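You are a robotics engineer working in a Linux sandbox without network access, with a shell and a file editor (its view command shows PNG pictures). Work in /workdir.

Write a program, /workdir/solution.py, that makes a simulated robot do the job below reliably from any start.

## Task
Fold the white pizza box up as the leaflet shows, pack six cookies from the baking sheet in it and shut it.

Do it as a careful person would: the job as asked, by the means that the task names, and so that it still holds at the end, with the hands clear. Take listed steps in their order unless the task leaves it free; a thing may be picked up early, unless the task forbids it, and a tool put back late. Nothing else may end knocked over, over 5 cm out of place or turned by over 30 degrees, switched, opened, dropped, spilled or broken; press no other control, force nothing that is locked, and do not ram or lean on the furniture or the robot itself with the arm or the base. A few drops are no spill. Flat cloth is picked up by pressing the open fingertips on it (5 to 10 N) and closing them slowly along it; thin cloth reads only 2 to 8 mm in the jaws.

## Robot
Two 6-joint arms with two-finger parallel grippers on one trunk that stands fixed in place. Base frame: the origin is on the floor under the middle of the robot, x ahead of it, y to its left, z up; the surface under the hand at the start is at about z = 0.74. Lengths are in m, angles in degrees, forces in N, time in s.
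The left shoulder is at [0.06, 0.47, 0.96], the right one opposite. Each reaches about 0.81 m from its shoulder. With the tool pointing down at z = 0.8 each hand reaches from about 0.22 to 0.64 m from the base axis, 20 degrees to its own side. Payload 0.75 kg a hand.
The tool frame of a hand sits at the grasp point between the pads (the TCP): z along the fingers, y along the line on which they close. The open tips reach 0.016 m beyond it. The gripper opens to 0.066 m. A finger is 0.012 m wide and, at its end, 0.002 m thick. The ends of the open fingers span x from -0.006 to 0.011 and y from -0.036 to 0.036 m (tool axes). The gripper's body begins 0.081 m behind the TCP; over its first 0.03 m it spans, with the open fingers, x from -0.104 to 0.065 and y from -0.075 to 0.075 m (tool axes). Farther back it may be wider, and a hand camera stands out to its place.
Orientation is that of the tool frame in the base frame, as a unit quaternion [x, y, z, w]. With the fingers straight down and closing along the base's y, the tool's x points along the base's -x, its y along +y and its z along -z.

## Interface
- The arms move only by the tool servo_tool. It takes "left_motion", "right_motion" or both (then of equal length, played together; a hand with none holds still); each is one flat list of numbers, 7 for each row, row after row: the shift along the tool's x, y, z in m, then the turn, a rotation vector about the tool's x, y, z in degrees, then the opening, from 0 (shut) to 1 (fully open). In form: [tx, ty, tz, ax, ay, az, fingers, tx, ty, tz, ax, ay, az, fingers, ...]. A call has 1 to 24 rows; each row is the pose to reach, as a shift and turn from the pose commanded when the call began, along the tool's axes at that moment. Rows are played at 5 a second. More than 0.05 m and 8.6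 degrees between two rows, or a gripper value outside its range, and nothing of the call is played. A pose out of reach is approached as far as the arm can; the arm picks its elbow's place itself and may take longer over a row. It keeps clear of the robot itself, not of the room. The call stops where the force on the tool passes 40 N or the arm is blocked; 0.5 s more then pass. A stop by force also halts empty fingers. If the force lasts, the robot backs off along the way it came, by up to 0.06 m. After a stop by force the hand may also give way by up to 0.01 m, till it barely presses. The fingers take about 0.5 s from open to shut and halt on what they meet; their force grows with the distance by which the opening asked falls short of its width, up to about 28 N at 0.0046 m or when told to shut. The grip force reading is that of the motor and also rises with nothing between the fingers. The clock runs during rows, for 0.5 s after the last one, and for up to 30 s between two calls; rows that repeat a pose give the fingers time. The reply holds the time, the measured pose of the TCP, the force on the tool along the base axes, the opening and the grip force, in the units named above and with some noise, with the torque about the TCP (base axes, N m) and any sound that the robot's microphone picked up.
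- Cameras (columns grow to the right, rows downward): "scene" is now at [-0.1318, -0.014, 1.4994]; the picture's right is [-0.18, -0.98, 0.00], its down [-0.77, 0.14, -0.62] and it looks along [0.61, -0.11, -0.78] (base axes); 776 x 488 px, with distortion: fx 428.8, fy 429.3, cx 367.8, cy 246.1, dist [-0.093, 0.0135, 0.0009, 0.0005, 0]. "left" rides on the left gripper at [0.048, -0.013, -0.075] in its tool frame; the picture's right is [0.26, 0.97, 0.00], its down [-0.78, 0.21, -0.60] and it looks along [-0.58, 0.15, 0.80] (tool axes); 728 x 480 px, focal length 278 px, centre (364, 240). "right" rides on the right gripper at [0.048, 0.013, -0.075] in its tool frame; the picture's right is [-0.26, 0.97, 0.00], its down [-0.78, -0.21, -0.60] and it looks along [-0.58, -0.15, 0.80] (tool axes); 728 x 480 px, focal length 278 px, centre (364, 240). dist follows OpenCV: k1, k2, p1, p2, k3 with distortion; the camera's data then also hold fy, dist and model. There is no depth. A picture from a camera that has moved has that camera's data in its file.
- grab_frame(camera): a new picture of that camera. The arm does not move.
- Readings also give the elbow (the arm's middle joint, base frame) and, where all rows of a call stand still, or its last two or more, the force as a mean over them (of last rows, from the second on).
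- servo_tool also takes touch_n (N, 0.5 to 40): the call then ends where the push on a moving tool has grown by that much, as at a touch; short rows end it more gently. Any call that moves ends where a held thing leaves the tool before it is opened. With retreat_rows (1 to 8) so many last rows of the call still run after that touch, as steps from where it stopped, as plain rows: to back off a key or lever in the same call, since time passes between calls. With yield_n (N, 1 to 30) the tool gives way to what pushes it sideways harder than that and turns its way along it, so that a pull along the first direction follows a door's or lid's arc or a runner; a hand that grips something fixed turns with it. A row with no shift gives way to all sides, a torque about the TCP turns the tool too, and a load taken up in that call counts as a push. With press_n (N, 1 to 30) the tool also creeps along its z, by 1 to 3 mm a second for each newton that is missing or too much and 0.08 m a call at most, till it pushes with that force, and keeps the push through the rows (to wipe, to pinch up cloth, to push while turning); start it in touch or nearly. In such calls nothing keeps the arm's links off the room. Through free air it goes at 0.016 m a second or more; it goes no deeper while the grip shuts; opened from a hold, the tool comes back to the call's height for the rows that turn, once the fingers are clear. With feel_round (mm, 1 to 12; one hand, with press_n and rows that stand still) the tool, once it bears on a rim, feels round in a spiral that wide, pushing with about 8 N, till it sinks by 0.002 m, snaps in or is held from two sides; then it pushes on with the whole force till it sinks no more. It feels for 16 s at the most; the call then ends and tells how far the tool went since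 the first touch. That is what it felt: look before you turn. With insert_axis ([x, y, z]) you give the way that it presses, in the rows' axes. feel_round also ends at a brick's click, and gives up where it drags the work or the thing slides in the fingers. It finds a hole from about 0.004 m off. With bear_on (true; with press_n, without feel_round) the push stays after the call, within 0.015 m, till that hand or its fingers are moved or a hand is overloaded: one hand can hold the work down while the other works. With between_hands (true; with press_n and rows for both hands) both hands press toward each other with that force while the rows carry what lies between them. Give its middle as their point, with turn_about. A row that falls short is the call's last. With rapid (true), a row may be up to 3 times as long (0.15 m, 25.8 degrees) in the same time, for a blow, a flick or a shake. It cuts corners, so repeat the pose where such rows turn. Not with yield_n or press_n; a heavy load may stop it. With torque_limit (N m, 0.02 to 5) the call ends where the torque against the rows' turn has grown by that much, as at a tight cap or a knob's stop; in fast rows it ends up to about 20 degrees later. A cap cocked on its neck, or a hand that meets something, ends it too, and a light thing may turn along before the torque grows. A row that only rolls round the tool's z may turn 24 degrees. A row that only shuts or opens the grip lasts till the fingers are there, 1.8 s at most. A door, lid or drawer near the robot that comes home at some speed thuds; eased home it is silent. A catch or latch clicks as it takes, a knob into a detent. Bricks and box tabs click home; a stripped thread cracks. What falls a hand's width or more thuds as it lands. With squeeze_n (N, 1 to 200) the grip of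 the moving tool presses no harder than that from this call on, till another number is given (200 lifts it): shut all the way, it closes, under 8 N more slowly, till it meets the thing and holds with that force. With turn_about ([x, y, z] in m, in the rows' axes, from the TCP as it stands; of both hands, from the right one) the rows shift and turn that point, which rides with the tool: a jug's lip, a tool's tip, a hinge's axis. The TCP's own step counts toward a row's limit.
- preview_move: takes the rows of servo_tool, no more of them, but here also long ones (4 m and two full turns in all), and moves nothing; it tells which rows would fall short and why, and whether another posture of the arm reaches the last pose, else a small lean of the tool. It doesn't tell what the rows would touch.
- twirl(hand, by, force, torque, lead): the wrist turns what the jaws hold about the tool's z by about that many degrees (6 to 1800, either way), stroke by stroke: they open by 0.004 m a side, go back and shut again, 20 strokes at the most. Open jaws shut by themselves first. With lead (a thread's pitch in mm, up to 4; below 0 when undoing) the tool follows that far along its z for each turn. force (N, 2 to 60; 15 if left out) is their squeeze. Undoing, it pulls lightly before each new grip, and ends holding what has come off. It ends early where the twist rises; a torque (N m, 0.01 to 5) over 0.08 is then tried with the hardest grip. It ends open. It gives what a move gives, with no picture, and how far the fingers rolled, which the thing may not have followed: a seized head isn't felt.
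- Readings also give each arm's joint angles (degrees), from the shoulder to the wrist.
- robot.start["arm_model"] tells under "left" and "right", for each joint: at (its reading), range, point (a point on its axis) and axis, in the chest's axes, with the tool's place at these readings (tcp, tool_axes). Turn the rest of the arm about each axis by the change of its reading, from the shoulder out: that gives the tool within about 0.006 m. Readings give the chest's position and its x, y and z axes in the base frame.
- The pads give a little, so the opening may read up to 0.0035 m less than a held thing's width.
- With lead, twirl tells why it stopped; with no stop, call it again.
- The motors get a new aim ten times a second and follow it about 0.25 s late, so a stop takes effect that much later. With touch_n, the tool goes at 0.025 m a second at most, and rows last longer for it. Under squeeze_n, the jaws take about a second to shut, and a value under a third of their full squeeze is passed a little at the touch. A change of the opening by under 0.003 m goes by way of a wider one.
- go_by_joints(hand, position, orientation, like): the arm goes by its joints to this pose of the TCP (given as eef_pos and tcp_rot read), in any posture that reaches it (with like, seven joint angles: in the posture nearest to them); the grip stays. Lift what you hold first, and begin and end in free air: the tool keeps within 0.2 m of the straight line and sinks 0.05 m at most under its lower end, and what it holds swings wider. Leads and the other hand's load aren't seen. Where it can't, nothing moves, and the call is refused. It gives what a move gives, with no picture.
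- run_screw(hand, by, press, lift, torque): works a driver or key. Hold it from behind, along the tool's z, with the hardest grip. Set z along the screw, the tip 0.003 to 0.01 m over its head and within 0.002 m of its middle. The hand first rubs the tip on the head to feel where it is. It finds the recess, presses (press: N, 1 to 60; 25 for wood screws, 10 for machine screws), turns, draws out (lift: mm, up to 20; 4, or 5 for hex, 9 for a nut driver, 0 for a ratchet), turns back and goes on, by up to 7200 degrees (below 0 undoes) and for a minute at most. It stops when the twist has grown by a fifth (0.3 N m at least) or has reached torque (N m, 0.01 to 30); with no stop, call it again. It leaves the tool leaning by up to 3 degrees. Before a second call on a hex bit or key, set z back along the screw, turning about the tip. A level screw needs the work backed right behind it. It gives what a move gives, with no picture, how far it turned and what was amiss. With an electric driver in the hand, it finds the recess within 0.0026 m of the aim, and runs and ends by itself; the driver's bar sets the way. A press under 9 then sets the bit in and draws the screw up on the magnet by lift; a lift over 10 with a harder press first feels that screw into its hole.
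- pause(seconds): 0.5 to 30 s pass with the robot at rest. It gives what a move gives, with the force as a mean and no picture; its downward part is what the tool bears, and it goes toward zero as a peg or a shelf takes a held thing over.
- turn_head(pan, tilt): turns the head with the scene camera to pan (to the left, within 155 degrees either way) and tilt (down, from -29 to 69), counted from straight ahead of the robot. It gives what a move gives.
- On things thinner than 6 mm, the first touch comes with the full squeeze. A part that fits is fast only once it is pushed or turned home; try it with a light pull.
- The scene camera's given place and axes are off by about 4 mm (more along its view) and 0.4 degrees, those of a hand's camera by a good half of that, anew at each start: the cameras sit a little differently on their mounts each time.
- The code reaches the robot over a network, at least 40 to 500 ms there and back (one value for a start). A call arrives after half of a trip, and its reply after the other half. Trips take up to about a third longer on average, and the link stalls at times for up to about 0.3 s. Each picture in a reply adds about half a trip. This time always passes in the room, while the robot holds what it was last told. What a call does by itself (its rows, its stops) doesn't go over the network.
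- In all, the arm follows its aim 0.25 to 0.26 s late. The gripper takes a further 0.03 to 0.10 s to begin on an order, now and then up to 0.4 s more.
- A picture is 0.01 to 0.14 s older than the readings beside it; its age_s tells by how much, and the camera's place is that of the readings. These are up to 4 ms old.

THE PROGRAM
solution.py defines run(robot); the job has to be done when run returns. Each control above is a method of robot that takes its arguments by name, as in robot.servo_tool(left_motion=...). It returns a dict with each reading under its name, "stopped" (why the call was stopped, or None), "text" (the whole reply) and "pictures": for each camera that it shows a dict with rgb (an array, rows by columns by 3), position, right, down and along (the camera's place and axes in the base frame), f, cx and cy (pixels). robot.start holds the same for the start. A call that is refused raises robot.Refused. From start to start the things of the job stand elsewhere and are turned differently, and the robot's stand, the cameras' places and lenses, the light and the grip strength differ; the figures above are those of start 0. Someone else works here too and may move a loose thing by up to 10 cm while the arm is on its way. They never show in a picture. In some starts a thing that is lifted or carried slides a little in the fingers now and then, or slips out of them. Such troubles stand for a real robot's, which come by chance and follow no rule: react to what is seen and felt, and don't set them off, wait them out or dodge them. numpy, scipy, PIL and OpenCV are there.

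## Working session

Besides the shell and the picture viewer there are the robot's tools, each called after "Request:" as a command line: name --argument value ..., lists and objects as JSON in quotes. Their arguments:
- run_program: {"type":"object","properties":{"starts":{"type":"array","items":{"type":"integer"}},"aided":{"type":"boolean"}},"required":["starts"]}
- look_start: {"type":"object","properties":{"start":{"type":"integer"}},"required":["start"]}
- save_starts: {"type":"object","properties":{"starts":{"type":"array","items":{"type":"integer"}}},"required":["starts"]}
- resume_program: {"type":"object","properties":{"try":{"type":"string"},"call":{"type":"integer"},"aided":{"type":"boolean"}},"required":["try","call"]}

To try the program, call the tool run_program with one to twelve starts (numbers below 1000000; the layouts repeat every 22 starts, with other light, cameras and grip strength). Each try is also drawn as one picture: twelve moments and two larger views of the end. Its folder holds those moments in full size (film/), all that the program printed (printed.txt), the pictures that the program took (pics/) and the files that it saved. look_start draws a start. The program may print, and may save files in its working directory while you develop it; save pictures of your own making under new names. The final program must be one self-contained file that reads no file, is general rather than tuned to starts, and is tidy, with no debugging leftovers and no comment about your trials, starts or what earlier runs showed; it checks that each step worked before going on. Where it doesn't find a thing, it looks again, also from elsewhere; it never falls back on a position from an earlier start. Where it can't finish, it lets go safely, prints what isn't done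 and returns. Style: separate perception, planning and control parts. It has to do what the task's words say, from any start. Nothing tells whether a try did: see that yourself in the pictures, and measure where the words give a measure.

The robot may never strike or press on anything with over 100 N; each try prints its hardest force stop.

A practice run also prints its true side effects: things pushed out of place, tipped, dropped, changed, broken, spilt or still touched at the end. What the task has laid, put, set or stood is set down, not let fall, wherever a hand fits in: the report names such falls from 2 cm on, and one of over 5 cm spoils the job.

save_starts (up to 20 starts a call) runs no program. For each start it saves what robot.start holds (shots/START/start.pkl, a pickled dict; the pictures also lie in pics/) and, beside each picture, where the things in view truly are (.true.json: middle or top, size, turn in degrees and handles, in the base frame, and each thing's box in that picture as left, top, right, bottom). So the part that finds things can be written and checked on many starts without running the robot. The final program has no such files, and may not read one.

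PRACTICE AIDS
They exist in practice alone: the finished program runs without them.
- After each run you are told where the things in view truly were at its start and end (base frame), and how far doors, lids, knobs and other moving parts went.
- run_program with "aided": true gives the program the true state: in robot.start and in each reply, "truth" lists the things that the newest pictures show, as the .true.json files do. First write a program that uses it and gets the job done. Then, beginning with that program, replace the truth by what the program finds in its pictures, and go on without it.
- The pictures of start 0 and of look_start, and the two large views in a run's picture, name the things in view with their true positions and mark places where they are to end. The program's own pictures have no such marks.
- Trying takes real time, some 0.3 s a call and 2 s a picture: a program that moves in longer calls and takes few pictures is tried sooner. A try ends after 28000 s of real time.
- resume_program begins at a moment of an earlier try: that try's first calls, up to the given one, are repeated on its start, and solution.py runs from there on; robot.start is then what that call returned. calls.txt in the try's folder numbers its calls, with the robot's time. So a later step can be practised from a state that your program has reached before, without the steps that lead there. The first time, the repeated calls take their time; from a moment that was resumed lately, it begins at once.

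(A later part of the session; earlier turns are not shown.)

```bash
cd /workdir && cat src/d_planning.py
```

```text
# ============================================================================
# Planning
# ============================================================================
# Each `..._poses(box, option)` gives the poses of one manoeuvre; the Planner picks the option and the box's place.

SENSES = (1, -1)
SIDES = ("right side", "left side")
SLOTS = [(-52, 32), (52, 32), (0, 56), (0, -6), (-52, -36), (52, -36)]      # the cookies' places in the box, mm


def upright(axes, sense):
    """Fingers down along these axes' z and closing along their x."""
    return axes @ tool_axes(-UP, vec(sense, 0, 0))


def outward(arm, point):
    return unit(vec(*(point - arm.joints.shoulder)[:2], 0))


def leaning_poses(arm, box, option):
    """Shut fingers at a point (mm on the box), leaning away from the shoulder to reach it."""
    point, lean, yaw = option
    tip = box.at(*point)
    pose = Pose(tip, turn(cross(outward(arm, tip), UP) * lean) @ box.axes @ rot_z(yaw) @ DOWN, 0)
    return [pose] if point[2] > 5 else [shifted(pose, UP * 0.06), pose._replace(press=15)]


class Lever:
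    """Lifts a flap off the table: one finger pins the card inside the crease, the other squeezes
    the flap's free edge, and the hand rolls about the pinning finger."""

    def __init__(self, box, name, option):
        self.along, self.sense = option
        self.origin, self.axes = box.hinge(name)
        self.length = PANELS[name].length * MM
        self.angle = max(box.angles[name], 0)
        self.inset = self.rise = 0.0
        out, up = self.card(self.angle, self.length)
        self.inset = min(0.026, 0.063 + max(0, up - 0.012) * 0.12 - out)

    def card(self, angle, radius):
        """A point of the flap's underside, outward and upward from the pinning fingertip."""
        return (self.inset + radius * cos(angle) + HALF_CARD * sin(angle),
                radius * sin(angle) - HALF_CARD * (1 + cos(angle)))

    def pose(self, roll, width, above=0.0, inward=0.0):
        axes = upright(self.axes @ rot_y(-roll), self.sense)
        pin = vec(-self.inset - inward, self.along, self.rise + above + HALF_CARD + 2 * MM * max(0, sin(roll)))
        return Pose(self.origin + self.axes @ pin + axes[:, 1] * self.sense * (width / 2 + MM), axes, width, 0,
                    -self.sense * (width / 2 + 2 * MM))

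    def width_at(self, angle, roll):
        out, up = self.card(angle, np.linspace(0, self.length, 193))
        height = up * cos(roll) - out * sin(roll)
        reach = out * cos(roll) + up * sin(roll) - np.maximum(0, height - 0.012) * 0.12
        return (reach[height >= 0].max() if (height >= 0).any() else reach[-1]) - 2 * MM

    def stroke(self, first_roll, peak, most_roll):
        """Rolls of the hand and widths of the jaws that keep the edge at one spot of the finger."""
        out, up = self.card(self.angle, self.length)
        spot = max(0, up * cos(first_roll) - out * sin(first_roll)) if self.angle >= 2 else 0
        steps = []
        for angle in np.arange(self.angle, peak, 0.5):
            out, up = self.card(angle, self.length)
            roll = math.degrees(math.atan2(up, out) - math.asin(min(1, spot / math.hypot(out, up))))
            if steps and (roll > most_roll or angle - roll > 88):
                break
            steps.append((max(roll, first_roll) + 1e-4 * len(steps), self.width_at(angle, roll), angle))
        return np.array(steps).T

    def most_roll(self, arm):
        angles = None
        for roll in range(0, 44, 2):
            angles, miss = arm.joints.inverse(*self.pose(roll, 0.05)[:2], angles)
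            if roll > 20 and (miss > 1e-4 or not 14 < angles[4] - arm.errors[4] < 123 or angles[2] < 30):
                return roll - 2
        return 42


def lever_poses(box, option):
    lever = Lever(box.bent({option[0]: 0}), option[0], option[1:])
    return ([lever.pose(0, OPEN, 0.03), lever.pose(-2.6, OPEN)._replace(press=15)]
            + [lever.pose(roll, 0.055) for roll in (14, 21, 27, 33, 39)])


def overbend_poses(box, option):
    """Pinch a half raised flap from its free edge and swing it well past upright."""
    name, start, peak, along, sense = option
    origin, axes = box.hinge(name)
    length, now = PANELS[name].length * MM, max(box.angles[name], start - 17)
    outset = 0.6 * length * (cos(now) - cos(start))

    def pose(angle, rise, opening):
        flap = axes @ rot_y(-angle)
        return Pose(origin + axes @ vec(outset, along, rise) + flap[:, 0] * (length - 0.019),
                    tool_axes(-flap[:, 0], flap[:, 2] * sense), opening)

    grip = pose(start, length * (sin(now) - sin(start)), 0.046)
    return [backed(grip, 0.03), grip] + [pose(angle, min(i, 2) * MM, 0)
                                         for i, angle in enumerate(np.linspace(start, peak, 9)) if i]


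def flatten_poses(box, option):
    """Push an upright wing over by its top edge with the shut fingers, nearly flat onto the lid."""
    name, along, yaw = option
    origin, axes = box.hinge(name)
    return [Pose(origin + axes @ vec(np.interp(angle, [90, 120, 150], [0, 3.5, 7]) * MM, along,
                                     HALF_CARD * abs(cos(angle)))
                 + (axes @ rot_y(-angle))[:, 0] * PANELS[name].length * MM, axes @ rot_z(yaw) @ DOWN, 0,
                 np.interp(angle, [85, 105, 130, 155], [5, 9, 9, 4]), 0)
            for angle in np.linspace(box.angles[name], 163, 13)]


def ear_poses(box, option):
    """Pinch an ear from above and swing it in, well past square."""
    name, sense = option
    origin, axes = box.bent({PANELS[name].parent: 86}).hinge(name)
    up = axes[:, 1] * np.sign(axes[2, 1])
    ears = [axes @ rot_y(-angle) for angle in np.linspace(box.angles[name], 165, 9)]
    poses = [Pose(origin + ear[:, 0] * 0.044 + up * 0.009, tool_axes(-up, ear[:, 2] * sense), 0) for ear in ears]
    return [backed(poses[0], 0.031, opening=0.035), poses[0]._replace(opening=0.035)] + poses[1:]


def wall_poses(box, option):
    """Pinch a side wall from above: `along` is toward the lid, `tip_in` and `tip_back` lean the hand."""
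    name, along, sense, tip_in, tip_back = option
    origin, axes = box.hinge(name)
    toward_lid = np.sign(axes[:, 1] @ box.axes[:, 1])
    outset = 0 if tip_in else 0.028 * cos(box.angles[name])
    grip = Pose(origin + axes @ vec(outset, along * toward_lid, 0.022 if tip_in else 0.027),
                upright(axes @ rot_y(tip_in) @ rot_x(-tip_back * toward_lid), sense), 0.05,
                10 if tip_back else None)
    return [backed(grip, 0.04, press=None), grip]


def front_pose(box, point, lean, width, along, sense, sideways=0):
    """The inner fingertip at `point` (inward and up from the front crease), the other `width` outside it."""
    origin, axes = box.hinge("front")
    tool = upright(axes @ rot_y(lean) @ rot_x(sideways), sense)
    return Pose(origin + axes @ vec(-point[0], along, point[1]) + tool[:, 1] * sense * (width / 2 + MM), tool, width)


def scoop_poses(box, option):
    """Slip one finger under the lifted front of the blank and raise it."""
    peak, along, sense = option
    points = [(-125, 30), (-122, 4), (-87, 4)] + [(-87 * cos(a) - 3 * sin(a), max(4, 87 * sin(a) - 3 * cos(a)))
                                                  for a in np.linspace(10, peak, 7)]
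    poses = [front_pose(box, vec(*point) * MM, 44, -2 * MM, along, sense) for point in points]
    return [shifted(pose, -pose.axes[:, 1] * sense * 0.034, opening=OPEN) for pose in poses]


def on_inner_wall(front, bend, radius):
    """A point of the inner wall's outer face, when it is bent by `bend` against the front wall."""
    return sum(length * MM * vec(-cos(angle), sin(angle)) for length, angle in (
        (48.2, front), (6.9, front + min(bend * 0.85, 90)), (radius, front + bend), (1.5, front + bend - 90)))


# The roll of the inner wall: its bend, where the finger bears on it (mm), and the hand's lean.
ROLL = [(0, 36, 35), (22, 35, 33), (45, 33, 30), (68, 32, 27), (90, 32, 24), (105, 31, 21), (120, 30, 18),
        (135, 29, 14), (150, 28, 10), (165, 27, 6), (180, 26, 0)]


def roll_poses(box, option):
    """One finger stands the front up and rolls the inner wall over, while the other comes to back the front wall."""
    last_lean, along, sense, sideways = option
    front, bent = box.angles["front"], box.angles["rim"] + box.angles["inner"]

    def pose(point, lean, width):
        return front_pose(box, point, lean, width, along, sense, sideways)

    if bent < 60:
        edge = on_inner_wall(front, bent, 47)
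        poses = [pose(edge + vec(-14, -4) * MM, 40, 0.012), pose(edge + vec(-12, -18) * MM, 40, 0.012),
                 pose(on_inner_wall(front + 4, bent, 38), 40, 0.012),
                 pose(on_inner_wall((front + 90) / 2, bent, 38), 38, 0.012)]
    else:
        poses = [pose(on_inner_wall(front, bent, 26) + vec(0, rise), 21, OPEN) for rise in (0.035, 0.003)]
        for angle in np.linspace(front, 90, 4)[1:]:
            point = on_inner_wall(angle, bent, 31)
            width = (point - 0.0482 * vec(-cos(angle), sin(angle))) @ vec(cos(21), sin(21))
            poses.append(pose(point, 21, width + 0.006))
    for bend, radius, lean in ROLL:
        if bent < 60 or bend > bent:
            point, lean = on_inner_wall(90, max(bend, bent), radius), max(lean, last_lean)
            tight = (point[0] + HALF_CARD) / cos(lean) + np.interp(bend, [105, 150, 165], [14, 3, -2]) * MM
            poses.append(pose(point, lean, 0.03 if bend < 10 else 0.06 if bend <= 90 else tight))
    return poses


def lock_poses(box, option):
    """Press on the rim of the rolled wall, so that its tabs go home."""
    along, lean, sideways, sense = option
    origin, axes = box.hinge("front")
    pose = Pose(origin + axes @ vec(-0.006, along, 0.051),
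                axes @ rot_y(-lean) @ rot_x(sideways) @ tool_axes(-UP, vec(0, sense, 0)), 0)
    return [shifted(pose, UP * 0.02), pose._replace(press=10, lever=0)]


def cookie_poses(arm, top, option):
    lean, yaw, flip = option
    x, y, _ = outward(arm, top)
    axes = rot_z(math.degrees(math.atan2(y, x)) + yaw) @ rot_y(-lean) @ rot_z(flip) @ DOWN
    grip = Pose(top + UP * (MM - COOKIE_HEIGHT / 2) + axes[:, 2] * 0.006, axes, 0.054)
    return [shifted(grip, UP * 0.065), grip]


def tray_balls(box, cookies):
    """The tray's walls and these cookies, as points that a finger may come fairly close to."""
    line = np.linspace(-95, 95, 25)
    plan = [point for u in line for point in [(96, u), (-96, u), (u, -95), (u, -101)] + [(u, 98)] * int(abs(u) > 38)]
    points = [box.middle + np.array([(x, y, z) for x, y in plan for z in (30, 47)]) @ box.axes.T * MM]
    ring = np.radians(np.arange(0, 360, 20))
    points += [top + np.c_[np.cos(ring), np.sin(ring), np.full(18, -0.2)] * 0.021 for top in cookies]
    points = np.concatenate(points)
    return np.c_[points, np.full(len(points), -0.006)][None]


def slot_tops(box):
    return [box.at(x, y, 1.5) + UP * COOKIE_HEIGHT for x, y in SLOTS]


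def anchor_poses(box, option):
    """Hold the tray down by the front wall's rim."""
    lean, sideways, x = option
    pose = Pose(box.at(x, -99 + 5.5 * cos(lean), 49.7 + 5.5 * sin(lean)),
                box.axes @ rot_y(sideways) @ rot_x(lean) @ rot_z(-90) @ DOWN, 0)
    return [shifted(pose, UP * 0.02), pose._replace(press=10, lever=0)]


def on_lid(box, back, slope, x, reach, z):
    return box.bent({"back": back, "lid": slope - back}).point("lid", x, 150 + reach, z)


def raise_lid_poses(box, option):
    """Pinch the near wing and swing the lid up."""
    lean, sense = option
    back, first = box.angles["back"], box.angles["back"] + box.angles["lid"]
    poses = [Pose(on_lid(box, back + (slope - first) * 0.75, slope, 92, 115, 27),
                  upright(box.axes @ rot_x(np.interp(slope, [0, 45, 100], [0, lean * 0.8, lean])), sense), 0)
             for slope in np.linspace(first, lean + 50, 9)]
    return [backed(poses[0], 0.029, opening=0.04), poses[0]._replace(opening=0.04)] + poses[1:]


def sweep_poses(box, option):
    """Push the half raised lid over the tray from behind, with the shut fingers, till it stands ajar."""
    lean, yaw = option
    axes, poses = box.axes @ rot_x(-lean) @ rot_z(yaw) @ DOWN, []
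    for slope in np.r_[np.linspace(box.angles["back"] + box.angles["lid"] - 5, 138, 10), 145, 152, 159]:
        behind = 1.5 + np.interp(slope, [90, 170], [5, 2]) + 22 * math.tan(math.radians(max(0, 115 - lean - slope)))
        poses.append(Pose(on_lid(box, min(88, slope - box.angles["lid"]), slope, -40,
                                 np.interp(slope, [60, 125], [170, 105]), -behind), axes, 0))
    return [shifted(poses[0], box.axes @ vec(0, 0.03, 0.02))] + poses


def backstop_poses(box, option):
    """Stand both open fingers behind the top of the back wall."""
    lean, x, yaw = option
    axes = box.axes @ rot_x(-lean) @ rot_z(yaw) @ DOWN
    return [Pose(box.at(x, y, z), axes, 0.06) for y, z in ((140, 50), (135, 33), (108, 35 + lean / 4))]


def tuck_poses(box, option):
    """One finger bears on the lid while the other, on the flap's face, steers the flap in behind the front wall."""
    lean, sideways, x, sense = option
    axes = rot_y(sideways) @ rot_x(lean) @ tool_axes(-UP, vec(0, sense, 0))
    loose, slant = min(box.angles["flap"], 80), axes[1:, 1] * sense
    span = min(60, 30 * sin(loose) / (slant @ vec(sin(18), cos(18))))
    poses = []
    for ajar, flap, ahead, above in [(18, loose, 3, 35), (18, loose, 3, 0), (17, (loose + 108) / 2, 0, 0),
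                                     (15.5, 108, 0, 0), (12, 108, 0, 0), (9, 106, 0, 0), (8.5, 106, 12, 0),
                                     (7, 106, 22, 0), (3.5, 106, 22, 0), (-1.2, 106, 22, 0)]:
        forward, top = vec(-cos(ajar), sin(ajar)), vec(sin(ajar), cos(ajar))
        face = forward * sin(flap) + top * cos(flap)
        outer = np.linalg.solve([top, face], [1.5 + 5 * abs(sin(sideways)) - span * top @ slant, 1.5])
        middle = vec(101.5, 48.5) + (192.5 + ahead) * forward + outer + above * top + span * slant / 2
        poses.append(Pose(box.at(x, *middle), box.axes @ axes, (span - 2) * MM))
    return poses


class Plan(namedtuple("Plan", "cost arm build option")):
    def poses(self, box):
        return self.build(box, self.option)

    def body(self, box, index=-1):
        pose = self.poses(box)[index]
        return self.arm.body(self.arm.joints.inverse(pose.tip, pose.axes)[0], 0)


def gap_between(body, other):
    gaps = [np.linalg.norm(ours[:, None, :3] - theirs[:, :3], axis=2) - ours[:, None, 3] - theirs[:, 3]
            for ours, theirs in zip(body, other)]
    return min(gap.min() for gap in gaps)


def cheapest(plans):
    return min(plans, key=lambda plan: plan.cost)


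class Planner:
    """Chooses among the ways to do a manoeuvre by their strain: under 10 is easy, from 100 on out of reach."""

    def __init__(self, table, left, right):
        self.table, self.left, self.right = table, left, right

    def strain(self, arm, poses, obstacle=None, bound=math.inf, among_things=False):
        postures, angles, cost = [], None, 0
        for pose in poses:
            angles, miss = arm.joints.inverse(pose.tip, pose.axes, angles)
            if miss > MM:
                return 100 + miss * 1e3
            _, shoulder, elbow, _, wrist, spin = angles
            cost = max(cost, 0.02 * abs(spin) + max(0, abs(spin) - 140) + 5 * max(0, wrist - 120)
                       + 3 * (max(0, 16 - wrist + arm.errors[4]) + max(0, 32 - elbow) + max(0, shoulder - 66)))
            if cost >= bound:
                return cost
            postures.append(angles)
        worst = 0
        for pose, angles in zip(poses, postures):
            body = arm.body(angles, 0.05 if pose.opening is None else pose.opening)
            worst = max(worst, -2e3 * self.clearance(body, pose, obstacle, among_things))
            if cost + worst >= bound:
                break
        return cost + worst

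    def clearance(self, body, pose, obstacle, among_things):
        true = body[0]
        radius, height = true[:, 3], true[:, 2] - TABLE
        low = body[..., 2] - body[..., 3] < PLATE_TOP + 0.03
        bulk = body[..., 3] + 0.02 * (np.arange(len(true)) == BLOCK_END)
        gaps = [(height - radius)[8:].min() - 0.028,
                (body[..., 0] - bulk - PLATE_EDGE + MM)[low].min(initial=1),
                (self.table.distance("standing", true) + 0.3 * height - radius)[height < 0.3].min(initial=1) + 0.01]
        if not among_things:
            beside = np.maximum(0, self.table.distance("things", true) + 0.008)
            gaps.append((np.hypot(beside, np.maximum(0, height - 0.022)) - radius).min())
        if pose.press:
            gaps.append(self.table.distance("edge", true[[0, 4]]).min() - 0.012)
        if obstacle is not None:
            gaps.append(gap_between(body, obstacle) - 0.012)
        return min(gaps)

    def choose(self, arm, box, build, options, obstacle=None, step=0.7, among_things=False):
        """The least strained option; each later one counts `step` more."""
        best, bound = None, math.inf
        for rank, option in enumerate(options):
            if rank * step >= bound:
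                break
            cost = self.strain(arm, build(box, option), obstacle, bound - rank * step, among_things)
            if cost + rank * step < bound:
                best, bound = Plan(cost, arm, build, option), cost + rank * step
        return best

    def either_arm(self, plan_for):
        plan = plan_for(self.right)
        return plan if plan.cost < 8 else cheapest([plan, plan_for(self.left)])

    def leaning(self, arm, box, points, yaws, least=0):
        options = [(point, lean, yaw) for lean in range(least, 46, 5) for point in points for yaw in yaws]
        return self.choose(arm, box, functools.partial(leaning_poses, arm), options, step=0.2)

    def pin(self, arm, box, y):
        return self.leaning(arm, box, [(x, y, 1.5) for x in (0, 40, -40)], (180, 0, 90, -90))

    def lever(self, box, name):
        spots = (0, 0.02, -0.02, 0.04, -0.04) + ((0.052, -0.052) if "wing" in name else (0.06, -0.06))
        options = list(itertools.product([name], spots, SENSES))
        return self.either_arm(lambda arm: self.choose(arm, box, lever_poses, options))

    def overbend(self, box, name, quick=False):
        now = box.angles[name]
        starts = {max(now, start) for start in ((66,) if quick else (58, 66, 74, 82, 90))}
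        options = sorted(itertools.product([name], starts, (136,) if quick else range(136, 115, -5),
                                           (0, 0.03, -0.03, 0.055, -0.055), SENSES),
                         key=lambda o: 0.8 * max(0, o[1] - 17 - now) + 0.15 * o[1] - o[2] + 40 * abs(o[3]))
        return self.either_arm(lambda arm: self.choose(arm, box, overbend_poses, options, step=0.08))

    def flatten(self, box, name):
        options = list(itertools.product([name], (0, 0.03, -0.03), (0, 180)))
        return self.either_arm(lambda arm: self.choose(arm, box, flatten_poses, options))

    def ear(self, box, name):
        def plan_for(arm):
            return self.choose(arm, box, ear_poses, [(name, sense) for sense in SENSES])
        return plan_for(self.right) if "back" in name else self.either_arm(plan_for)

    def scoop(self, box):
        """The right hand lifts the blank by a side wall, and the left scoops the front up."""
        lifts = [("right side", along, sense, tip_in, 0) for tip_in in (3, 10) for along in (0.06, 0.04)
                 for sense in SENSES]
        lift = self.choose(self.right, box, wall_poses, lifts)
        options = list(itertools.product((96, 85, 75), (0.04, 0.02), SENSES))
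        return lift, self.choose(self.left, box, scoop_poses, options, lift.body(box))

    def roll(self, box, quick=False):
        """The right hand holds a side wall down, the left rolls the front, and the right then locks it."""
        def awkward(option):
            return 0.8 * option[0] - 0.3 * option[3] + 30 * (0.05 - option[1])

        options = sorted(itertools.product((0, 4, 8), (0.05, 0.02), SENSES, (0, -15, -30, -42)), key=awkward)
        holds = [self.choose(self.right, box, wall_poses, [(name, along, sense, -3, lean)])
                 for name in SIDES for along, lean in ((0.055, 25), (0.03, 20)) for sense in SENSES]
        holds = [hold for hold in holds if hold.cost < 15] or [cheapest(holds)]
        best = None
        for rank, hold in enumerate(holds[:2] if quick else holds):
            if best is None or best[0] > 0.7 * rank + 5:
                roll = self.choose(self.left, box, roll_poses, options[:12] if quick else options, hold.body(box), 0.4)
                roll = roll._replace(cost=roll.cost + awkward(roll.option))
                lock = self.lock(box, roll.body(box))
                cost = hold.cost + roll.cost + lock.cost + 0.7 * rank
                best = (cost, hold, roll, lock) if best is None or cost < best[0] else best
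        return best[1:]

    def lock(self, box, obstacle):
        options = [(along, lean, sideways, sense) for lean in (20, 30)
                   for along, sideways in ((-0.07, 0), (-0.07, 15), (-0.08, 25), (-0.08, 35)) for sense in SENSES]
        return self.choose(self.right, box, lock_poses, options, obstacle)

    def cookie(self, arm, top, obstacle, leans, flips=(180, 0)):
        options = [(lean, yaw, flip) for lean in leans for yaw in (0, 20, -20, 45, -45, 70, -70, 90, -90)
                   if lean == 0 or abs(yaw) < 50 for flip in (flips if lean else (180, 0))]
        return self.choose(arm, top, functools.partial(cookie_poses, arm), options, obstacle, 0.05, True)

    def packing_cost(self, box):
        """How hard the first and the farthest places in the tray are for the left hand, or else for the right."""
        tops, cost = slot_tops(box), 0
        for i in (0, 2, 4):
            obstacle = tray_balls(box, tops[:i])
            by_left = self.cookie(self.left, tops[i], obstacle, range(0, 31, 10)).cost
            if by_left > 6:
                by_left = min(by_left, 4 + self.cookie(self.right, tops[i], obstacle, range(0, 31, 10)).cost)
            cost += by_left
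        return cost

    def anchor(self, box):
        return self.choose(self.left, box, anchor_poses, list(itertools.product((35, 42), (0, 15), (0, 30))))

    def raise_lid(self, box, obstacle):
        return self.choose(self.right, box, raise_lid_poses, list(itertools.product((45, 38, 30, 22), SENSES)), obstacle)

    def sweep(self, box):
        options = list(itertools.product((38, 30, 22, 15), (90, -90, 180, 0)))
        return self.choose(self.right, box, sweep_poses, options)

    def backstop(self, box, obstacle):
        options = list(itertools.product((10, 20, 30), (0, 25), (90, -90)))
        return self.choose(self.right, box, backstop_poses, options, obstacle)

    def tuck(self, box, obstacle):
        options = [(lean, sideways, x, sense) for lean, sideways in ((12, 0), (16, 0), (16, 12), (20, 12), (20, 24))
                   for x in (25, 50) for sense in SENSES]
        return self.choose(self.left, box, tuck_poses, options, obstacle, 0.3)

    def closing_cost(self, box):
        anchor, ajar = self.anchor(box), box.bent({"back": 30, "lid": 4})
        sweep = self.sweep(ajar)
        tuck = self.tuck(box, sweep.body(ajar))
        plans = [anchor, self.raise_lid(box, anchor.body(box)), sweep, tuck, self.backstop(box, tuck.body(box, 3))]
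        return sum(max(0, plan.cost - 3) for plan in plans)

    def carry(self, box, goal):
        """A grip on a side wall that works both here and at the goal."""
        def both_ends(start, option):
            return wall_poses(start, option) + wall_poses(goal, option)[::-1]

        options = [(name, along, sense, 0, 0) for along in (0, 0.03, -0.03, 0.06, -0.06)
                   for name in SIDES if box.angles[name] > 60 for sense in SENSES]
        if not options:
            return self.either_arm(lambda arm: self.drag(arm, box, goal))
        return self.either_arm(lambda arm: self.choose(arm, box, both_ends, options))

    def drag(self, arm, box, goal):
        """The flat blank has no wall to hold it by: it is slid along under the fingertips."""
        def both_ends(start, option):
            hover, down = leaning_poses(arm, start, option)
            return [hover, down, shifted(down, goal.middle - start.middle)]

        options = [((0, y, 1.5), lean, yaw) for y in (80, 50) for lean in (0, 15) for yaw in (0, 180, 90)]
        return self.choose(arm, box, both_ends, options)

    def crowding(self, box):
        """A cost for touching other things or hanging over the table's edge."""
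        origins, axes = box.frames()
        points = np.einsum("nij,nj->ni", axes[EDGE_PANEL], EDGE_POINT) + origins[EDGE_PANEL]
        room = self.table.distance("things", points[points[:, 2] < TABLE + 0.035]).min()
        return 1e3 * (max(0, 0.006 - room) + max(0, 0.075 - self.table.distance("edge", box.middle)))

    def place(self, box, cost_at):
        """A nearby place where `cost_at` is low, with the plan to carry the box there; None if it is best left."""
        best, bound = None, cost_at(box) + self.crowding(box) - 5
        if bound < 8:
            return None
        turnable = any(box.angles[name] > 60 for name in SIDES)
        places = [(2 + 25 * math.hypot(x - box.x, y - box.y) + 0.04 * abs(yaw - box.yaw) + 0.1 * abs(yaw - 180), x, y, yaw)
                  for x in np.arange(0.31, 0.5, 0.015) for y in box.y + np.arange(-0.21, 0.22, 0.015)
                  for yaw in (range(150, 211, 10) if turnable else [box.yaw])]
        tried = 0
        for cost, x, y, yaw in sorted(places):
            if cost >= bound or tried > 250:
                break
            goal = box.placed(x, y, yaw)
            cost += self.crowding(goal)
            if cost >= bound:
                continue
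            tried += 1
            cost += max(0, cost_at(goal) - 5)
            for slip in (0.012, -0.012):
                if cost < bound:
                    cost += min(4, 0.3 * max(0, cost_at(box.placed(x + slip, y, yaw)) - 5))
            if cost < bound:
                carry = self.carry(box, goal)
                cost += max(0, carry.cost - 5)
                if cost < bound:
                    best, bound = carry, cost
        return best
```

```bash
cd /workdir && cat src/b_perception.py
```

```text
# ============================================================================
# Perception
# ============================================================================

class View:
    """One picture, with the best known place of its camera and how unsure that is (m, degrees)."""

    def __init__(self, picture, position, axes, slack):
        self.position, self.axes, self.slack = position, axes, slack
        self.focal = picture["f"]
        self.centre = vec(picture["cx"], picture["cy"]) - 0.5
        self.rgb = np.ascontiguousarray(picture["rgb"])
        if "dist" in picture:
            self.rgb = self.straightened(picture)
        shade = cv2.GaussianBlur(np.log(self.rgb[..., ::2].astype(np.float32) + 12), (0, 0), 0.6)
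        self.slopes = np.dstack([cv2.Sobel(shade, -1, 1, 0), cv2.Sobel(shade, -1, 0, 1)]) / 4
        light = self.rgb.max(2)
        arms = (light < 0.3 * np.percentile(light[::4, ::4], 98)).astype(np.uint8)
        grain = np.ones((5, 5) if "dist" in picture else (11, 11))
        arms = cv2.morphologyEx(arms, cv2.MORPH_OPEN, grain)
        if position[0] < PLATE_EDGE:
            grid = np.mgrid[:arms.shape[0], :arms.shape[1]][::-1].transpose(1, 2, 0)
            arms |= self.on_plane(grid, PLATE_TOP)[..., 0] < PLATE_EDGE + 4 * MM
        self.clear = 1 - cv2.dilate(arms, np.ones((7, 7))).astype(np.float32)

    def straightened(self, picture):
        (cx, cy), f = self.centre, self.focal
        lens = np.array([[f, 0, cx], [0, picture["fy"], cy], [0, 0, 1]])
        ideal = np.array([[f, 0, cx], [0, f, cy], [0, 0, 1]])
        maps = cv2.initUndistortRectifyMap(lens, np.array(picture["dist"]), None, ideal,
                                           self.rgb.shape[1::-1], cv2.CV_32FC1)
        return cv2.remap(self.rgb, *maps, cv2.INTER_CUBIC)

    def project(self, points):
        local = (points - self.position) @ self.axes
        depth = np.maximum(local[..., 2], 1e-3)
        return local[..., :2] / depth[..., None] * self.focal + self.centre, depth

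    def ray(self, pixels):
        flat = (pixels - self.centre) / self.focal
        return unit(np.concatenate([flat, np.ones_like(flat[..., :1])], -1) @ self.axes.T)

    def on_plane(self, pixels, height):
        rays = self.ray(pixels)
        return self.position + rays * ((height - self.position[2]) / np.minimum(rays[..., 2:], -1e-3))

    def shows(self, points):
        pixels, depth = self.project(points)
        return (sample(self.clear, pixels[:, None])[:, 0] > 0.5) & (depth > 0.03)


def sample(image, pixels):
    if not pixels.size:
        return np.zeros(pixels.shape[:2] + image.shape[2:])
    return cv2.remap(image, pixels.astype(np.float32), None, cv2.INTER_LINEAR)


def trace_blank(step=7):
    """Points along the blank's edges: place, outward direction, panel, and the panel beyond a crease or -1."""
    rows = []

    def trace(outline, own, creases):
        for a, b in zip(np.array(outline, float), np.roll(outline, -1, 0)):
            length = np.linalg.norm(b - a)
            out = vec(b[1] - a[1], a[0] - b[0]) / length
            beyond = [n for n in creases if abs(dot(out, rot_z(PANELS[n].heading)[:2, 0])) > 0.99
                      and abs(dot(out, a - PANELS[n].hinge)) < 1]
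            count = round(length / (step * (1.6 if beyond else 1)))
            if beyond != [own]:
                rows.extend([*(a + (b - a) * (i + 0.5) / count) * MM, 0, *out, 0, NAMES.index(own),
                             NAMES.index(beyond[0]) if beyond else -1] for i in range(count))

    for name, panel in PANELS.items():
        trace(panel.outline, name, [n for n in CREASES if name in (n, PANELS[n].parent)])
    for x in (-71, 34.5):
        trace([(x, -96.7), (x, -92.5), (x + 36.5, -92.5), (x + 36.5, -96.7)], "bottom", [])
    rows = np.array(rows)
    return rows[:, :3], rows[:, 3:6], rows[:, 6].astype(int), rows[:, 7].astype(int)


def fence_panels():
    """Each panel as half planes (a, b, c), with a x + b y < c inside."""
    fences = np.zeros((len(NAMES), 7, 3)) + [0, 0, 1]
    for i, panel in enumerate(PANELS.values()):
        corners = np.array(panel.outline) * MM
        out = unit((np.roll(corners, -1, 0) - corners)[:, ::-1] * [1, -1])
        fences[i, :len(corners)] = np.c_[out, dot(out, corners)]
    return fences


EDGE_POINT, EDGE_OUT, EDGE_PANEL, EDGE_BEYOND = trace_blank()
FENCES = fence_panels()
MOVES_WITH = np.array([[crease in ancestry(name) for crease in CREASES] for name in NAMES])

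# `across` points from the white face over the edge; `cut` edges are darker than the face beside them.
Edges = namedtuple("Edges", "point across pixel normal depth cut weight panel")


def crossings(view, points, own, origins, axes):
    """Whether another panel hides each point, and whether one lies behind it."""
    eye = np.einsum("pij,pi->pj", axes, view.position - origins)[:, None]
    local = (points[None] - origins[:, None]) @ axes
    ray = unit(eye - local)
    reach = -local[..., 2] / np.where(np.abs(ray[..., 2]) < 1e-6, 1e-6, ray[..., 2])
    hit = local[..., :2] + reach[..., None] * ray[..., :2]
    outside = (hit @ FENCES[..., :2].transpose(0, 2, 1) - FENCES[:, None, :, 2]).max(2)
    other = (np.arange(len(NAMES))[:, None, None] != own).all(2)
    return (other & (outside < MM) & (reach > MM / 3)).any(0), (other & (outside < 0) & (reach < -MM)).any(0)


def expected_edges(view, box, skip=(), masked=True):
    """The edges that this view should show of the box, without the panels that ride on the creases in `skip`."""
    origins, axes = box.frames()
    loose = MOVES_WITH[:, [CREASES.index(name) for name in skip]].any(1)
    pick = ~loose[EDGE_PANEL] & ((EDGE_BEYOND < 0) | ~loose[EDGE_BEYOND])
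    panel, beyond = EDGE_PANEL[pick], EDGE_BEYOND[pick]
    point = np.einsum("nij,nj->ni", axes[panel], EDGE_POINT[pick]) + origins[panel]
    out = np.einsum("nij,nj->ni", axes[panel], EDGE_OUT[pick])
    onward = np.einsum("nij,nj->ni", axes[beyond], EDGE_OUT[pick])
    face = axes[panel][..., 2]
    sight = unit(view.position - point)
    across = cross(cross(face, out), sight)
    length = np.linalg.norm(across, axis=1)
    across = unit(across) * np.sign(dot(across, out))[:, None]
    crease = beyond >= 0
    cut = ~crease & (dot(out, sight) > 0.12)
    offset = np.where(crease, 1.3, np.abs(dot(face, across)) * np.where(dot(out, sight) > 0, -1, 1))
    shift = across * (offset * HALF_CARD)[:, None]
    hidden, white = crossings(view, point - shift * cut[:, None], np.c_[panel, beyond], origins, axes)
    keep = ~hidden & (length > 0.3) & (~crease | (dot(onward, across) < -0.1) & (dot(out, across) > 0.1))
    if masked:
        keep &= view.shows(point)
    weight = length * np.where(white & ~cut, 0.25, np.where(crease, 0.7, 1))
    far = keep & cut & white
    point = np.r_[(point + shift)[keep], (point - shift)[far]]
    across = np.r_[across[keep], -across[far]]
    pixel, depth = view.project(point)
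    return Edges(point, across, pixel, unit(across @ view.axes[:, :2]), depth,
                 *(np.r_[column[keep], column[far]] for column in (cut, weight, panel)))


def contrast(slopes, normal, cut):
    """The step from card to what lies beyond: darker in blue, or of another hue where no cut edge shows."""
    red = -(slopes[..., 0] * normal[..., 0] + slopes[..., 2] * normal[..., 1])
    blue = -(slopes[..., 1] * normal[..., 0] + slopes[..., 3] * normal[..., 1])
    return np.maximum(blue, np.where(cut, 0, np.abs(blue - red)))


def belief(step):
    return step ** 2 / (step ** 2 + 0.11 ** 2)


def profiles(view, edges, reach):
    """The contrast along each edge's normal, out to `reach` pixels either way."""
    offsets = np.arange(-math.ceil(reach), math.ceil(reach) + 1.0)
    pixels = edges.pixel[:, None] + offsets[:, None] * edges.normal[:, None]
    steps = contrast(sample(view.slopes, pixels), edges.normal[:, None], edges.cut[:, None])
    return offsets, steps * sample(view.clear, pixels)


def reach_in(view, edges, blur):
    """An error of `blur` metres in pixels."""
    return np.clip(blur * view.focal / edges.depth, 1.2, 16)


def support(views, box, blur=MM, skip=()):
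    """For each panel, the weight of its edges that the pictures bear out and of all that they should show."""
    found, shown = np.zeros((2, len(NAMES)))
    for view in views:
        edges = expected_edges(view, box, skip)
        reach = reach_in(view, edges, blur)
        offsets, steps = profiles(view, edges, 1.5 * reach.max(initial=1))
        best = (belief(steps) * np.exp(-0.5 * (offsets / reach[:, None]) ** 2)).max(1)
        found += np.bincount(edges.panel, best * edges.weight, len(NAMES))
        shown += np.bincount(edges.panel, edges.weight, len(NAMES))
    return found, shown


def merit(views, box, blur=MM, skip=()):
    found, shown = support(views, box, blur, skip)
    return found.sum() - 0.35 * shown.sum()


def bears_out(view, box, least, share):
    found, shown = (part.sum() for part in support([view], box))
    return found >= max(least, share * shown)


def edge_equations(view, box, blur, skip):
    """Offsets of the seen edges (m), their weights, and their slopes by box pose, creases and camera pose."""
    edges = expected_edges(view, box, skip)
    reach = reach_in(view, edges, blur)
    offsets, steps = profiles(view, edges, 2 * reach.max(initial=1) + 1)
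    peak = (steps[:, 1:-1] >= steps[:, :-2]) & (steps[:, 1:-1] >= steps[:, 2:])
    worth = peak * belief(steps[:, 1:-1] * 0.5) * np.exp(-0.5 * (offsets[1:-1] / reach[:, None]) ** 2)
    rows, best = np.arange(len(steps)), worth.argmax(1) + 1
    before, top, after = (steps[rows, best + i] for i in (-1, 0, 1))
    shift = offsets[best] + np.clip(0.5 * (before - after) / np.minimum(before - 2 * top + after, -1e-6), -0.5, 0.5)
    seen = view.ray(edges.pixel + shift[:, None] * edges.normal)
    lever = edges.point - view.position
    gap = dot(seen, edges.across) * np.linalg.norm(lever, axis=1)
    noise = np.hypot(0.6 * edges.depth / view.focal, max(0.6 * MM, blur / 3))
    weight = edges.weight * belief(top) * (worth.max(1) > 0.02) / (noise ** 2 + gap ** 2) / 3
    degree = math.radians(1)
    by_pose = np.c_[edges.across[:, :2], cross(edges.point - box.middle, edges.across)[:, 2] * degree]
    by_crease = np.stack([cross(edges.across, edges.point - point) @ axes[:, 1] * degree
                          for point, axes in map(box.hinge, CREASES)], 1) * MOVES_WITH[edges.panel]
    by_camera = -np.c_[edges.across, cross(lever, edges.across) * degree]
    return gap, weight, np.c_[by_pose, by_crease], by_camera


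def fit_box(views, box, freedom, blurs, skip=(), play=(0.02, 0.02, 4)):
    """Pull the box and the cameras onto the seen edges; `freedom` is how far each crease may be off.

    Returns the box and the spread that is left in x, y, yaw and each crease.
    """
    own = 3 + len(CREASES)
    spreads = np.r_[play, [freedom.get(name, 0.01) for name in CREASES],
                    np.concatenate([np.repeat(view.slack, 3) for view in views])]
    change = np.zeros(len(spreads))
    for blur in blurs:
        normal, pull = np.diag(spreads ** -2.0), -change / spreads ** 2
        for i, view in enumerate(views):
            gap, weight, by_box, by_camera = edge_equations(view, box, blur, skip)
            slopes = np.zeros((len(gap), len(spreads)))
            slopes[:, :own], slopes[:, own + 6 * i:own + 6 * i + 6] = by_box, by_camera
            normal += slopes.T @ (slopes * weight[:, None])
            pull += slopes.T @ (weight * gap)
        step = np.linalg.solve(normal, pull)
        change += step
        box = Box(box.x + step[0], box.y + step[1], box.yaw + step[2],
                  {name: max(box.angles[name] + d, -8) for name, d in zip(CREASES, step[3:own])})
        for view, d in zip(views, step[own:].reshape(-1, 6)):
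            view.position, view.axes = view.position + d[:3], turn(d[3:]) @ view.axes
    spread = np.sqrt(np.diag(np.linalg.inv(normal)))
    return box, dict(zip(["x", "y", "yaw"] + CREASES, spread))


def search_box(view, box, radius, yaws, skip=(), count=3):
    """The likeliest places for a box of this shape within `radius` of where it was."""
    maps = np.array([cv2.dilate(belief(contrast(view.slopes, vec(cos(h), sin(h)).astype(np.float32), False)),
                                np.ones((4, 4))) for h in range(0, 360, 30)])
    maps = (maps - 0.4) * view.clear
    maps[:, [0, -1]] = maps[:, :, [0, -1]] = 0
    height, width = view.clear.shape
    line = np.arange(-radius, radius + MM, 6 * MM)
    shifts = np.array([(x, y, 0) for x in line for y in line if math.hypot(x, y) <= radius + MM])
    moved = (shifts @ view.axes).astype(np.float32).T[..., None]
    results = []
    for yaw in yaws:
        edges = expected_edges(view, box.placed(box.x, box.y, yaw), skip, masked=False)
        pick = np.flatnonzero(edges.weight > 0.4)[::3]
        x, y, z = moved + ((edges.point[pick] - view.position) @ view.axes).astype(np.float32).T[:, None]
        column = np.clip(x / z * view.focal + float(view.centre[0] + 1), 0, width - 1).astype(np.int32)
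        row = np.clip(y / z * view.focal + float(view.centre[1] + 1), 0, height - 1).astype(np.int32)
        heading = np.rint(np.degrees(np.arctan2(*edges.normal[pick].T[::-1])) / 30).astype(np.int32) % 12
        votes = maps.take((heading * height + row) * width + column) @ edges.weight[pick]
        results += [(votes[i], box.x + shifts[i, 0], box.y + shifts[i, 1], yaw) for i in np.argsort(-votes)[:8]]
    places = []
    for _, x, y, yaw in sorted(results, reverse=True):
        if all(math.hypot(x - p.x, y - p.y) + abs(yaw - p.yaw) * 3 * MM > 0.02 for p in places):
            places.append(box.placed(x, y, yaw))
            if len(places) == count:
                break
    return places


Sighting = namedtuple("Sighting", "box views spread match")


def locate(views, places, freedom, skip):
    """The best fit of the box's steady panels, starting from each of these places."""
    fits = []
    for box in places:
        trial = [copy.copy(view) for view in views]
        box, _ = fit_box(trial[:1], box, {}, vec(8, 5, 3) * MM, skip)
        trial[0] = copy.copy(views[0])
        box, spread = fit_box(trial, box, freedom, vec(5, 3, 2) * MM, skip)
        found, shown = (part.sum() for part in support(trial, box, 1.5 * MM, skip))
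        fits.append((found - 0.35 * shown, Sighting(box, trial, spread, found / (shown + 8))))
    return max(fits, key=lambda fit: fit[0])[1]


def track(views, box, guesses=(), give=3.0):
    """Find the box again in new views, of which the first is the scene camera's.

    Each entry of `guesses` lists other angles for some creases; the best of each list is taken.
    Creases that have been bent may be `give` degrees off.
    """
    skip = sorted({name for options in guesses for name in options[0]})
    freedom = {name: give if angle > 2.5 else 0.5 for name, angle in box.angles.items()}
    seen = None
    for radius, swing in ((0.03, 6), (0.14, 39)):
        if seen is None or seen.match < 0.55:
            places = search_box(views[0], box, radius, box.yaw + np.arange(-swing, swing + 1, 3), skip, 2)
            seen = locate(views, places + [seen.box if seen else box], freedom, skip)
    box, views = seen.box, seen.views
    for options in guesses:
        skip = [name for name in skip if name not in options[0]]
        box = max((box.bent(angles) for angles in options), key=lambda guess: merit(views, guess, 2 * MM, skip))
        freedom |= dict.fromkeys(options[0], 6.0)
    box, spread = fit_box(views, box, freedom, vec(3, 2, 1, 1) * MM)
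    found, shown = support(views, box, 1.5 * MM)
    return Sighting(box, views, spread, found.sum() / (shown.sum() + 8))


def angles_between(name, low, high, step=2.5):
    return [{name: angle} for angle in np.arange(low, high + step / 2, step)]


def card_colour(view, box):
    points = np.array([box.point(name, x, y + middle) for name, middle in (("bottom", 0), ("lid", 246))
                       for x in range(-60, 61, 20) for y in range(-60, 61, 20)])
    colours = sample(view.rgb, view.project(points)[0][:, None])[:, 0][view.shows(points)]
    return np.percentile(colours, 70, axis=0) if len(colours) > 10 else None


def purple(colours):
    """Whether colours, given as shares of the card's, are those of icing."""
    red, green, blue = np.moveaxis(colours, -1, 0)
    return (blue > 1.45 * green) & (red > 1.1 * green) & (blue > 0.25)


def pale(colours):
    return (colours.min(-1) > 0.7) & (colours.min(-1) > 0.77 * colours.max(-1))


Disc = namedtuple("Disc", "top filled on_white")


def find_discs(view, white, centre, span, cell=MM):
    """Iced cookie tops in the level square round `centre`, the best seen first."""
    line = np.arange(-span, span, cell)
    grid = centre + np.stack(np.broadcast_arrays(line[:, None], line[None], 0), -1)
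    colours = sample(view.rgb, view.project(grid)[0]) / white
    iced = cv2.morphologyEx(purple(colours).astype(np.float32), cv2.MORPH_CLOSE, np.ones((3, 3)))
    near = np.arange(-0.04, 0.04 + cell / 2, cell)
    radius = np.hypot(near[:, None], near[None])

    def share(mask, inner, outer):
        ring = ((radius >= inner) & (radius < outer)).astype(np.float32)
        return cv2.filter2D(mask.astype(np.float32), -1, ring / ring.sum(), borderType=cv2.BORDER_CONSTANT)

    icing = COOKIE_RADIUS - 1.5 * MM
    filled = share(iced, 0, icing)
    worth = cv2.GaussianBlur(filled - 0.8 * share(iced, icing + MM, icing + 6 * MM), (0, 0), 1)
    on_white = share(pale(colours), icing + 6 * MM, 0.04)
    discs = []
    while worth.max() > 0.4:
        i, j = np.unravel_index(worth.argmax(), worth.shape)
        discs.append(Disc(grid[i, j], filled[i, j], on_white[i, j]))
        cv2.circle(worth, (int(j), int(i)), round(1.5 * COOKIE_RADIUS / cell), 0, -1)
    return discs


class TableMap:
    """Where the table is, and what lies or stands on it besides the box."""

    CELL = 4 * MM
    CORNER = vec(0.16, -0.8)

    def __init__(self):
        self.grid = np.dstack([np.mgrid[:170, :380].transpose(1, 2, 0) * self.CELL + self.CORNER,
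                               np.full((170, 380), TABLE)])
        self.table, self.things, self.standing = np.zeros((3, 170, 380), bool)
        self.distances = {}

    def update(self, view, box, white, arms, cookies):
        hidden = np.zeros(view.clear.shape, np.uint8)
        for name in NAMES:
            outline = np.rint(view.project(box.corners(name))[0]).astype(np.int32)
            cv2.fillConvexPoly(hidden, outline, 1)
            cv2.polylines(hidden, [outline], True, 1, 7)
        pixels, depths = view.project(arms[:, :3])
        for pixel, radius in zip(np.rint(pixels).astype(int), arms[:, 3] / depths * view.focal):
            cv2.circle(hidden, tuple(pixel.tolist()), int(radius * 1.5) + 3, 1, -1)
        pixels = view.project(self.grid)[0]
        seen = sample(view.clear * (1 - hidden), pixels) > 0.9
        colours = sample(view.rgb, pixels) / white + 1e-3
        red, green, blue = np.moveaxis(colours, -1, 0)
        wood = (green > 0.72 * red) & (blue < 0.85 * red) & (blue < 0.9 * green) & (red > 0.45)
        mat = (green > 0.97 * red) & (blue < 1.3 * green) & (green > 0.35) & (green < 0.75)
        block = np.ones((3, 3))
        things = cv2.morphologyEx((seen & (pale(colours) | purple(colours))).astype(np.uint8), cv2.MORPH_OPEN,
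                                  np.ones((2, 2)))
        things = cv2.morphologyEx(things, cv2.MORPH_CLOSE, block, iterations=3) > 0
        standing = cv2.blur((seen & pale(colours) & (green > 0.92 * red)).astype(np.float32), (9, 9)) > 0.7
        standing = cv2.dilate(cv2.morphologyEx(standing.astype(np.uint8), cv2.MORPH_OPEN, block, iterations=2),
                              block, iterations=2) > 0
        for cookie in cookies:
            standing &= np.linalg.norm(self.grid[..., :2] - cookie[:2], axis=2) > 0.08
        self.table |= seen & (wood | mat)
        self.things = np.where(seen, things, self.things)
        self.standing |= standing & things
        under = np.zeros(self.table.shape, np.uint8)
        for name in ("bottom", "lid") if box.angles["back"] < 3 else ("bottom",):
            cv2.fillConvexPoly(under, np.rint(self.cells(box.corners(name))[:, ::-1]).astype(np.int32), 1)
        self.things &= under == 0
        support = cv2.morphologyEx((self.table | self.things).astype(np.uint8), cv2.MORPH_OPEN, block)
        self.distances = {"things": self.distance_to(self.things),
                          "standing": self.distance_to(self.standing),
                          "edge": self.near_edge(support > 0, seen)}

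    def cells(self, points):
        return (points[..., :2] - self.CORNER) / self.CELL

    def distance_to(self, mask):
        """Distance to the marked cells, below zero within them."""
        outside, inside = (cv2.distanceTransform(m.astype(np.uint8), cv2.DIST_L2, 3) for m in (~mask, mask))
        return np.clip(outside - inside, -200, 200) * self.CELL

    def near_edge(self, support, seen):
        """Distance beyond a straight line along the nearest cells that are known to be table."""
        first = np.where(support.any(0), support.argmax(0), len(support))
        columns = np.flatnonzero((np.abs(self.grid[0, :, 1]) < 0.5) & (first < 70))
        if len(columns) < 20:
            return self.grid[..., 0] - 0.25
        line = least_squares(lambda k: k[0] + k[1] * self.grid[0, columns, 1] - first[columns],
                             [np.percentile(first[columns], 20), 0], loss="cauchy").x
        return (np.arange(len(support))[:, None] - line[0] - line[1] * self.grid[..., 1]) * self.CELL

    def distance(self, kind, points):
        """How far these points are from the `things`, from what is `standing`, or from the table's `edge`."""
        cells = np.clip(np.rint(self.cells(points)), 0, vec(*self.table.shape) - 1).astype(int)
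        return self.distances[kind][cells[..., 0], cells[..., 1]]


def given_pose(picture):
    axes = np.array([picture["right"], picture["down"], picture["along"]]).T
    return vec(*picture["position"]), Rotation.from_matrix(axes).as_matrix()


class Calibration:
    """Learns an arm's errors from where its camera is seen to be, and from its fingertips' height at a touch."""

    SPREADS = np.r_[np.repeat([4, 4, 1.5, 0.2], 3), 6, 6]

    def __init__(self, arm):
        self.arm = arm
        self.sights, self.taps = [], []

    def sight(self, angles, view):
        tip = -self.arm.mount[0] @ self.arm.mount[1]

        def misfit(errors):
            position, axes = self.arm.camera_pose(angles, errors)
            return np.r_[(view.position - position + (view.axes - axes) @ tip) / MM, 3 * turn_of(view.axes @ axes.T)]

        self.add(self.sights, misfit)

    def tap(self, height):
        angles, forward = self.arm.angles(), self.arm.believed.forward
        self.add(self.taps, lambda errors: 3 * (forward(angles + errors[:6]).tip[2:] - height) / MM)

    def add(self, equations, misfit):
        """Keep a measurement as linear equations, and solve them all; the newest sights count the most."""
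        equations.append(None)
        for _ in range(3):
            errors = self.arm.errors
            offset = misfit(errors)
            slopes = np.array([misfit(errors + step) - offset for step in 0.01 * np.eye(14)]).T / 0.01
            equations[-1] = slopes, slopes @ errors - offset
            weights = [0.4 + 0.6 * 0.9 ** age + 3 * 0.3 ** age for age in range(len(self.sights))[::-1]]
            normal, pull = np.diag(self.SPREADS ** -2.0), np.zeros(14)
            for weight, (slopes, target) in zip(weights + [1] * len(self.taps), self.sights + self.taps):
                if slopes is not equations[-1][0]:
                    weight /= 1 + np.mean((slopes @ errors - target) ** 2) / 4
                normal += weight * slopes.T @ slopes
                pull += weight * slopes.T @ target
            self.arm.correct(np.linalg.solve(normal, pull))


class Eyes:
    """Takes the pictures, and keeps what is known of the box, the cookies, the table and the arms' errors."""

    def __init__(self, link, arms):
        self.link, self.arms = link, arms
        self.table = TableMap()
        self.calibrations = {arm: Calibration(arm) for arm in arms}
        self.box = self.scene_pose = self.white = None
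        self.cookies, self.strangers = [], []

    def picture(self, camera):
        return self.link.call("grab_frame", camera=camera)["pictures"][camera]

    def hand_view(self, arm):
        picture = self.picture(arm.hand)
        angles = arm.angles(picture)
        return View(picture, *arm.camera_pose(angles, arm.errors), (2 * MM, 0.3)), angles

    def find_blank(self):
        """Search the table for the flat blank, and set the scene camera's place by it."""
        picture = self.picture("scene")
        view = View(picture, *given_pose(picture), (4 * MM, 0.4))
        places = search_box(view, Box(0.4, -0.1, 0), 0.3, range(0, 360, 3), count=5)
        seen = locate([view], places, {}, ())
        if seen.match < 0.65 or support(seen.views, seen.box)[1].sum() < 120:
            return False
        view = seen.views[0]
        self.box, _ = fit_box([view], seen.box, {}, vec(1, 1) * MM)
        self.scene_pose = view.position, view.axes
        self.white = card_colour(view, self.box)
        discs = self.discs_on_table(view)
        self.cookies = [disc.top for disc in discs if disc.on_white > 0.12]
        self.strangers = [disc.top for disc in discs if disc.on_white <= 0.12]
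        self.chart(view)
        return True

    def chart(self, view):
        bodies = np.concatenate([arm.outline() for arm in self.arms])
        self.table.update(view, self.box, self.white, bodies, self.cookies)

    def look(self, arm=None, guesses=(), give=3.0):
        """Update the box from the scene camera and, if an arm is given, from that hand's too."""
        views = [View(self.picture("scene"), *self.scene_pose, (0.5 * MM, 0.03))]
        if arm:
            view, angles = self.hand_view(arm)
            views.append(view)
        seen = track(views, self.box, guesses, give)
        if seen.match < 0.5:
            raise Setback("the box does not look as expected")
        for name in (next(iter(options[0])) for options in guesses):
            if seen.spread[name] > 4:
                raise Setback(f"the {name} cannot be seen")
        self.box = seen.box
        self.chart(seen.views[0])
        if arm and bears_out(seen.views[1], seen.box, 25, 0.5):
            self.calibrations[arm].sight(angles, seen.views[1])
        return seen

    def discs_on_table(self, view):
        centre = vec(0.45, self.box.y + 0.2, TABLE + 4 * MM + COOKIE_HEIGHT)
        return [disc for disc in find_discs(view, self.white, centre, 0.42, 2 * MM) if disc.filled > 0.55]

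    def count_cookies(self, view):
        """The cookies' tops: discs on the sheet's paper, in the box, or dropped where no other disc lay."""
        def dropped(disc):
            return (disc.filled > 0.8 and self.box.y - 0.15 < disc.top[1] < 0.4 and disc.top[0] < 0.62
                    and all(math.dist(disc.top, other) > 0.07 for other in self.strangers))

        self.cookies = [disc.top for disc in self.discs_on_table(view)
                        if disc.on_white > 0.12 or self.box.holds(disc.top) or dropped(disc)]

    def cookies_near(self, view, top, span):
        """Cookie tops that a hand camera shows round this place, the nearest first."""
        white = self.white * np.percentile(view.rgb[::4, ::4, 1], 95) / self.white[1]
        discs = find_discs(view, white, top, span)
        return sorted((disc.top for disc in discs), key=lambda seen: math.dist(seen, top))

    def sight(self, arm):
        """Learn the errors of an arm that may still be far off, from where its camera sees the flat blank."""
        (view, angles), calibration = self.hand_view(arm), self.calibrations[arm]
        view.slack = 0.02, 3
        doubt = 0.3 ** len(calibration.sights)
        spread = np.r_[1.5, 1.2, 1.5, 2, 2, 3.5, np.zeros(8)] * doubt
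        trials = []
        for change in np.random.default_rng(0).normal(size=(int(20 + 250 * doubt), 14)) * spread:
            trial = copy.copy(view)
            trial.position, trial.axes = arm.camera_pose(angles, arm.errors + change)
            trials.append(trial)
        trials = sorted(trials, key=lambda trial: -merit([trial], self.box, 4 * MM))[:4]
        for trial in trials:
            fit_box([trial], self.box, {}, vec(9, 6, 4, 3, 2, 1, 1) * MM, play=(1e-5, 1e-5, 1e-3))
        view = max(trials, key=lambda trial: merit([trial], self.box))
        if bears_out(view, self.box, 35, 0.65):
            calibration.sight(angles, view)
```

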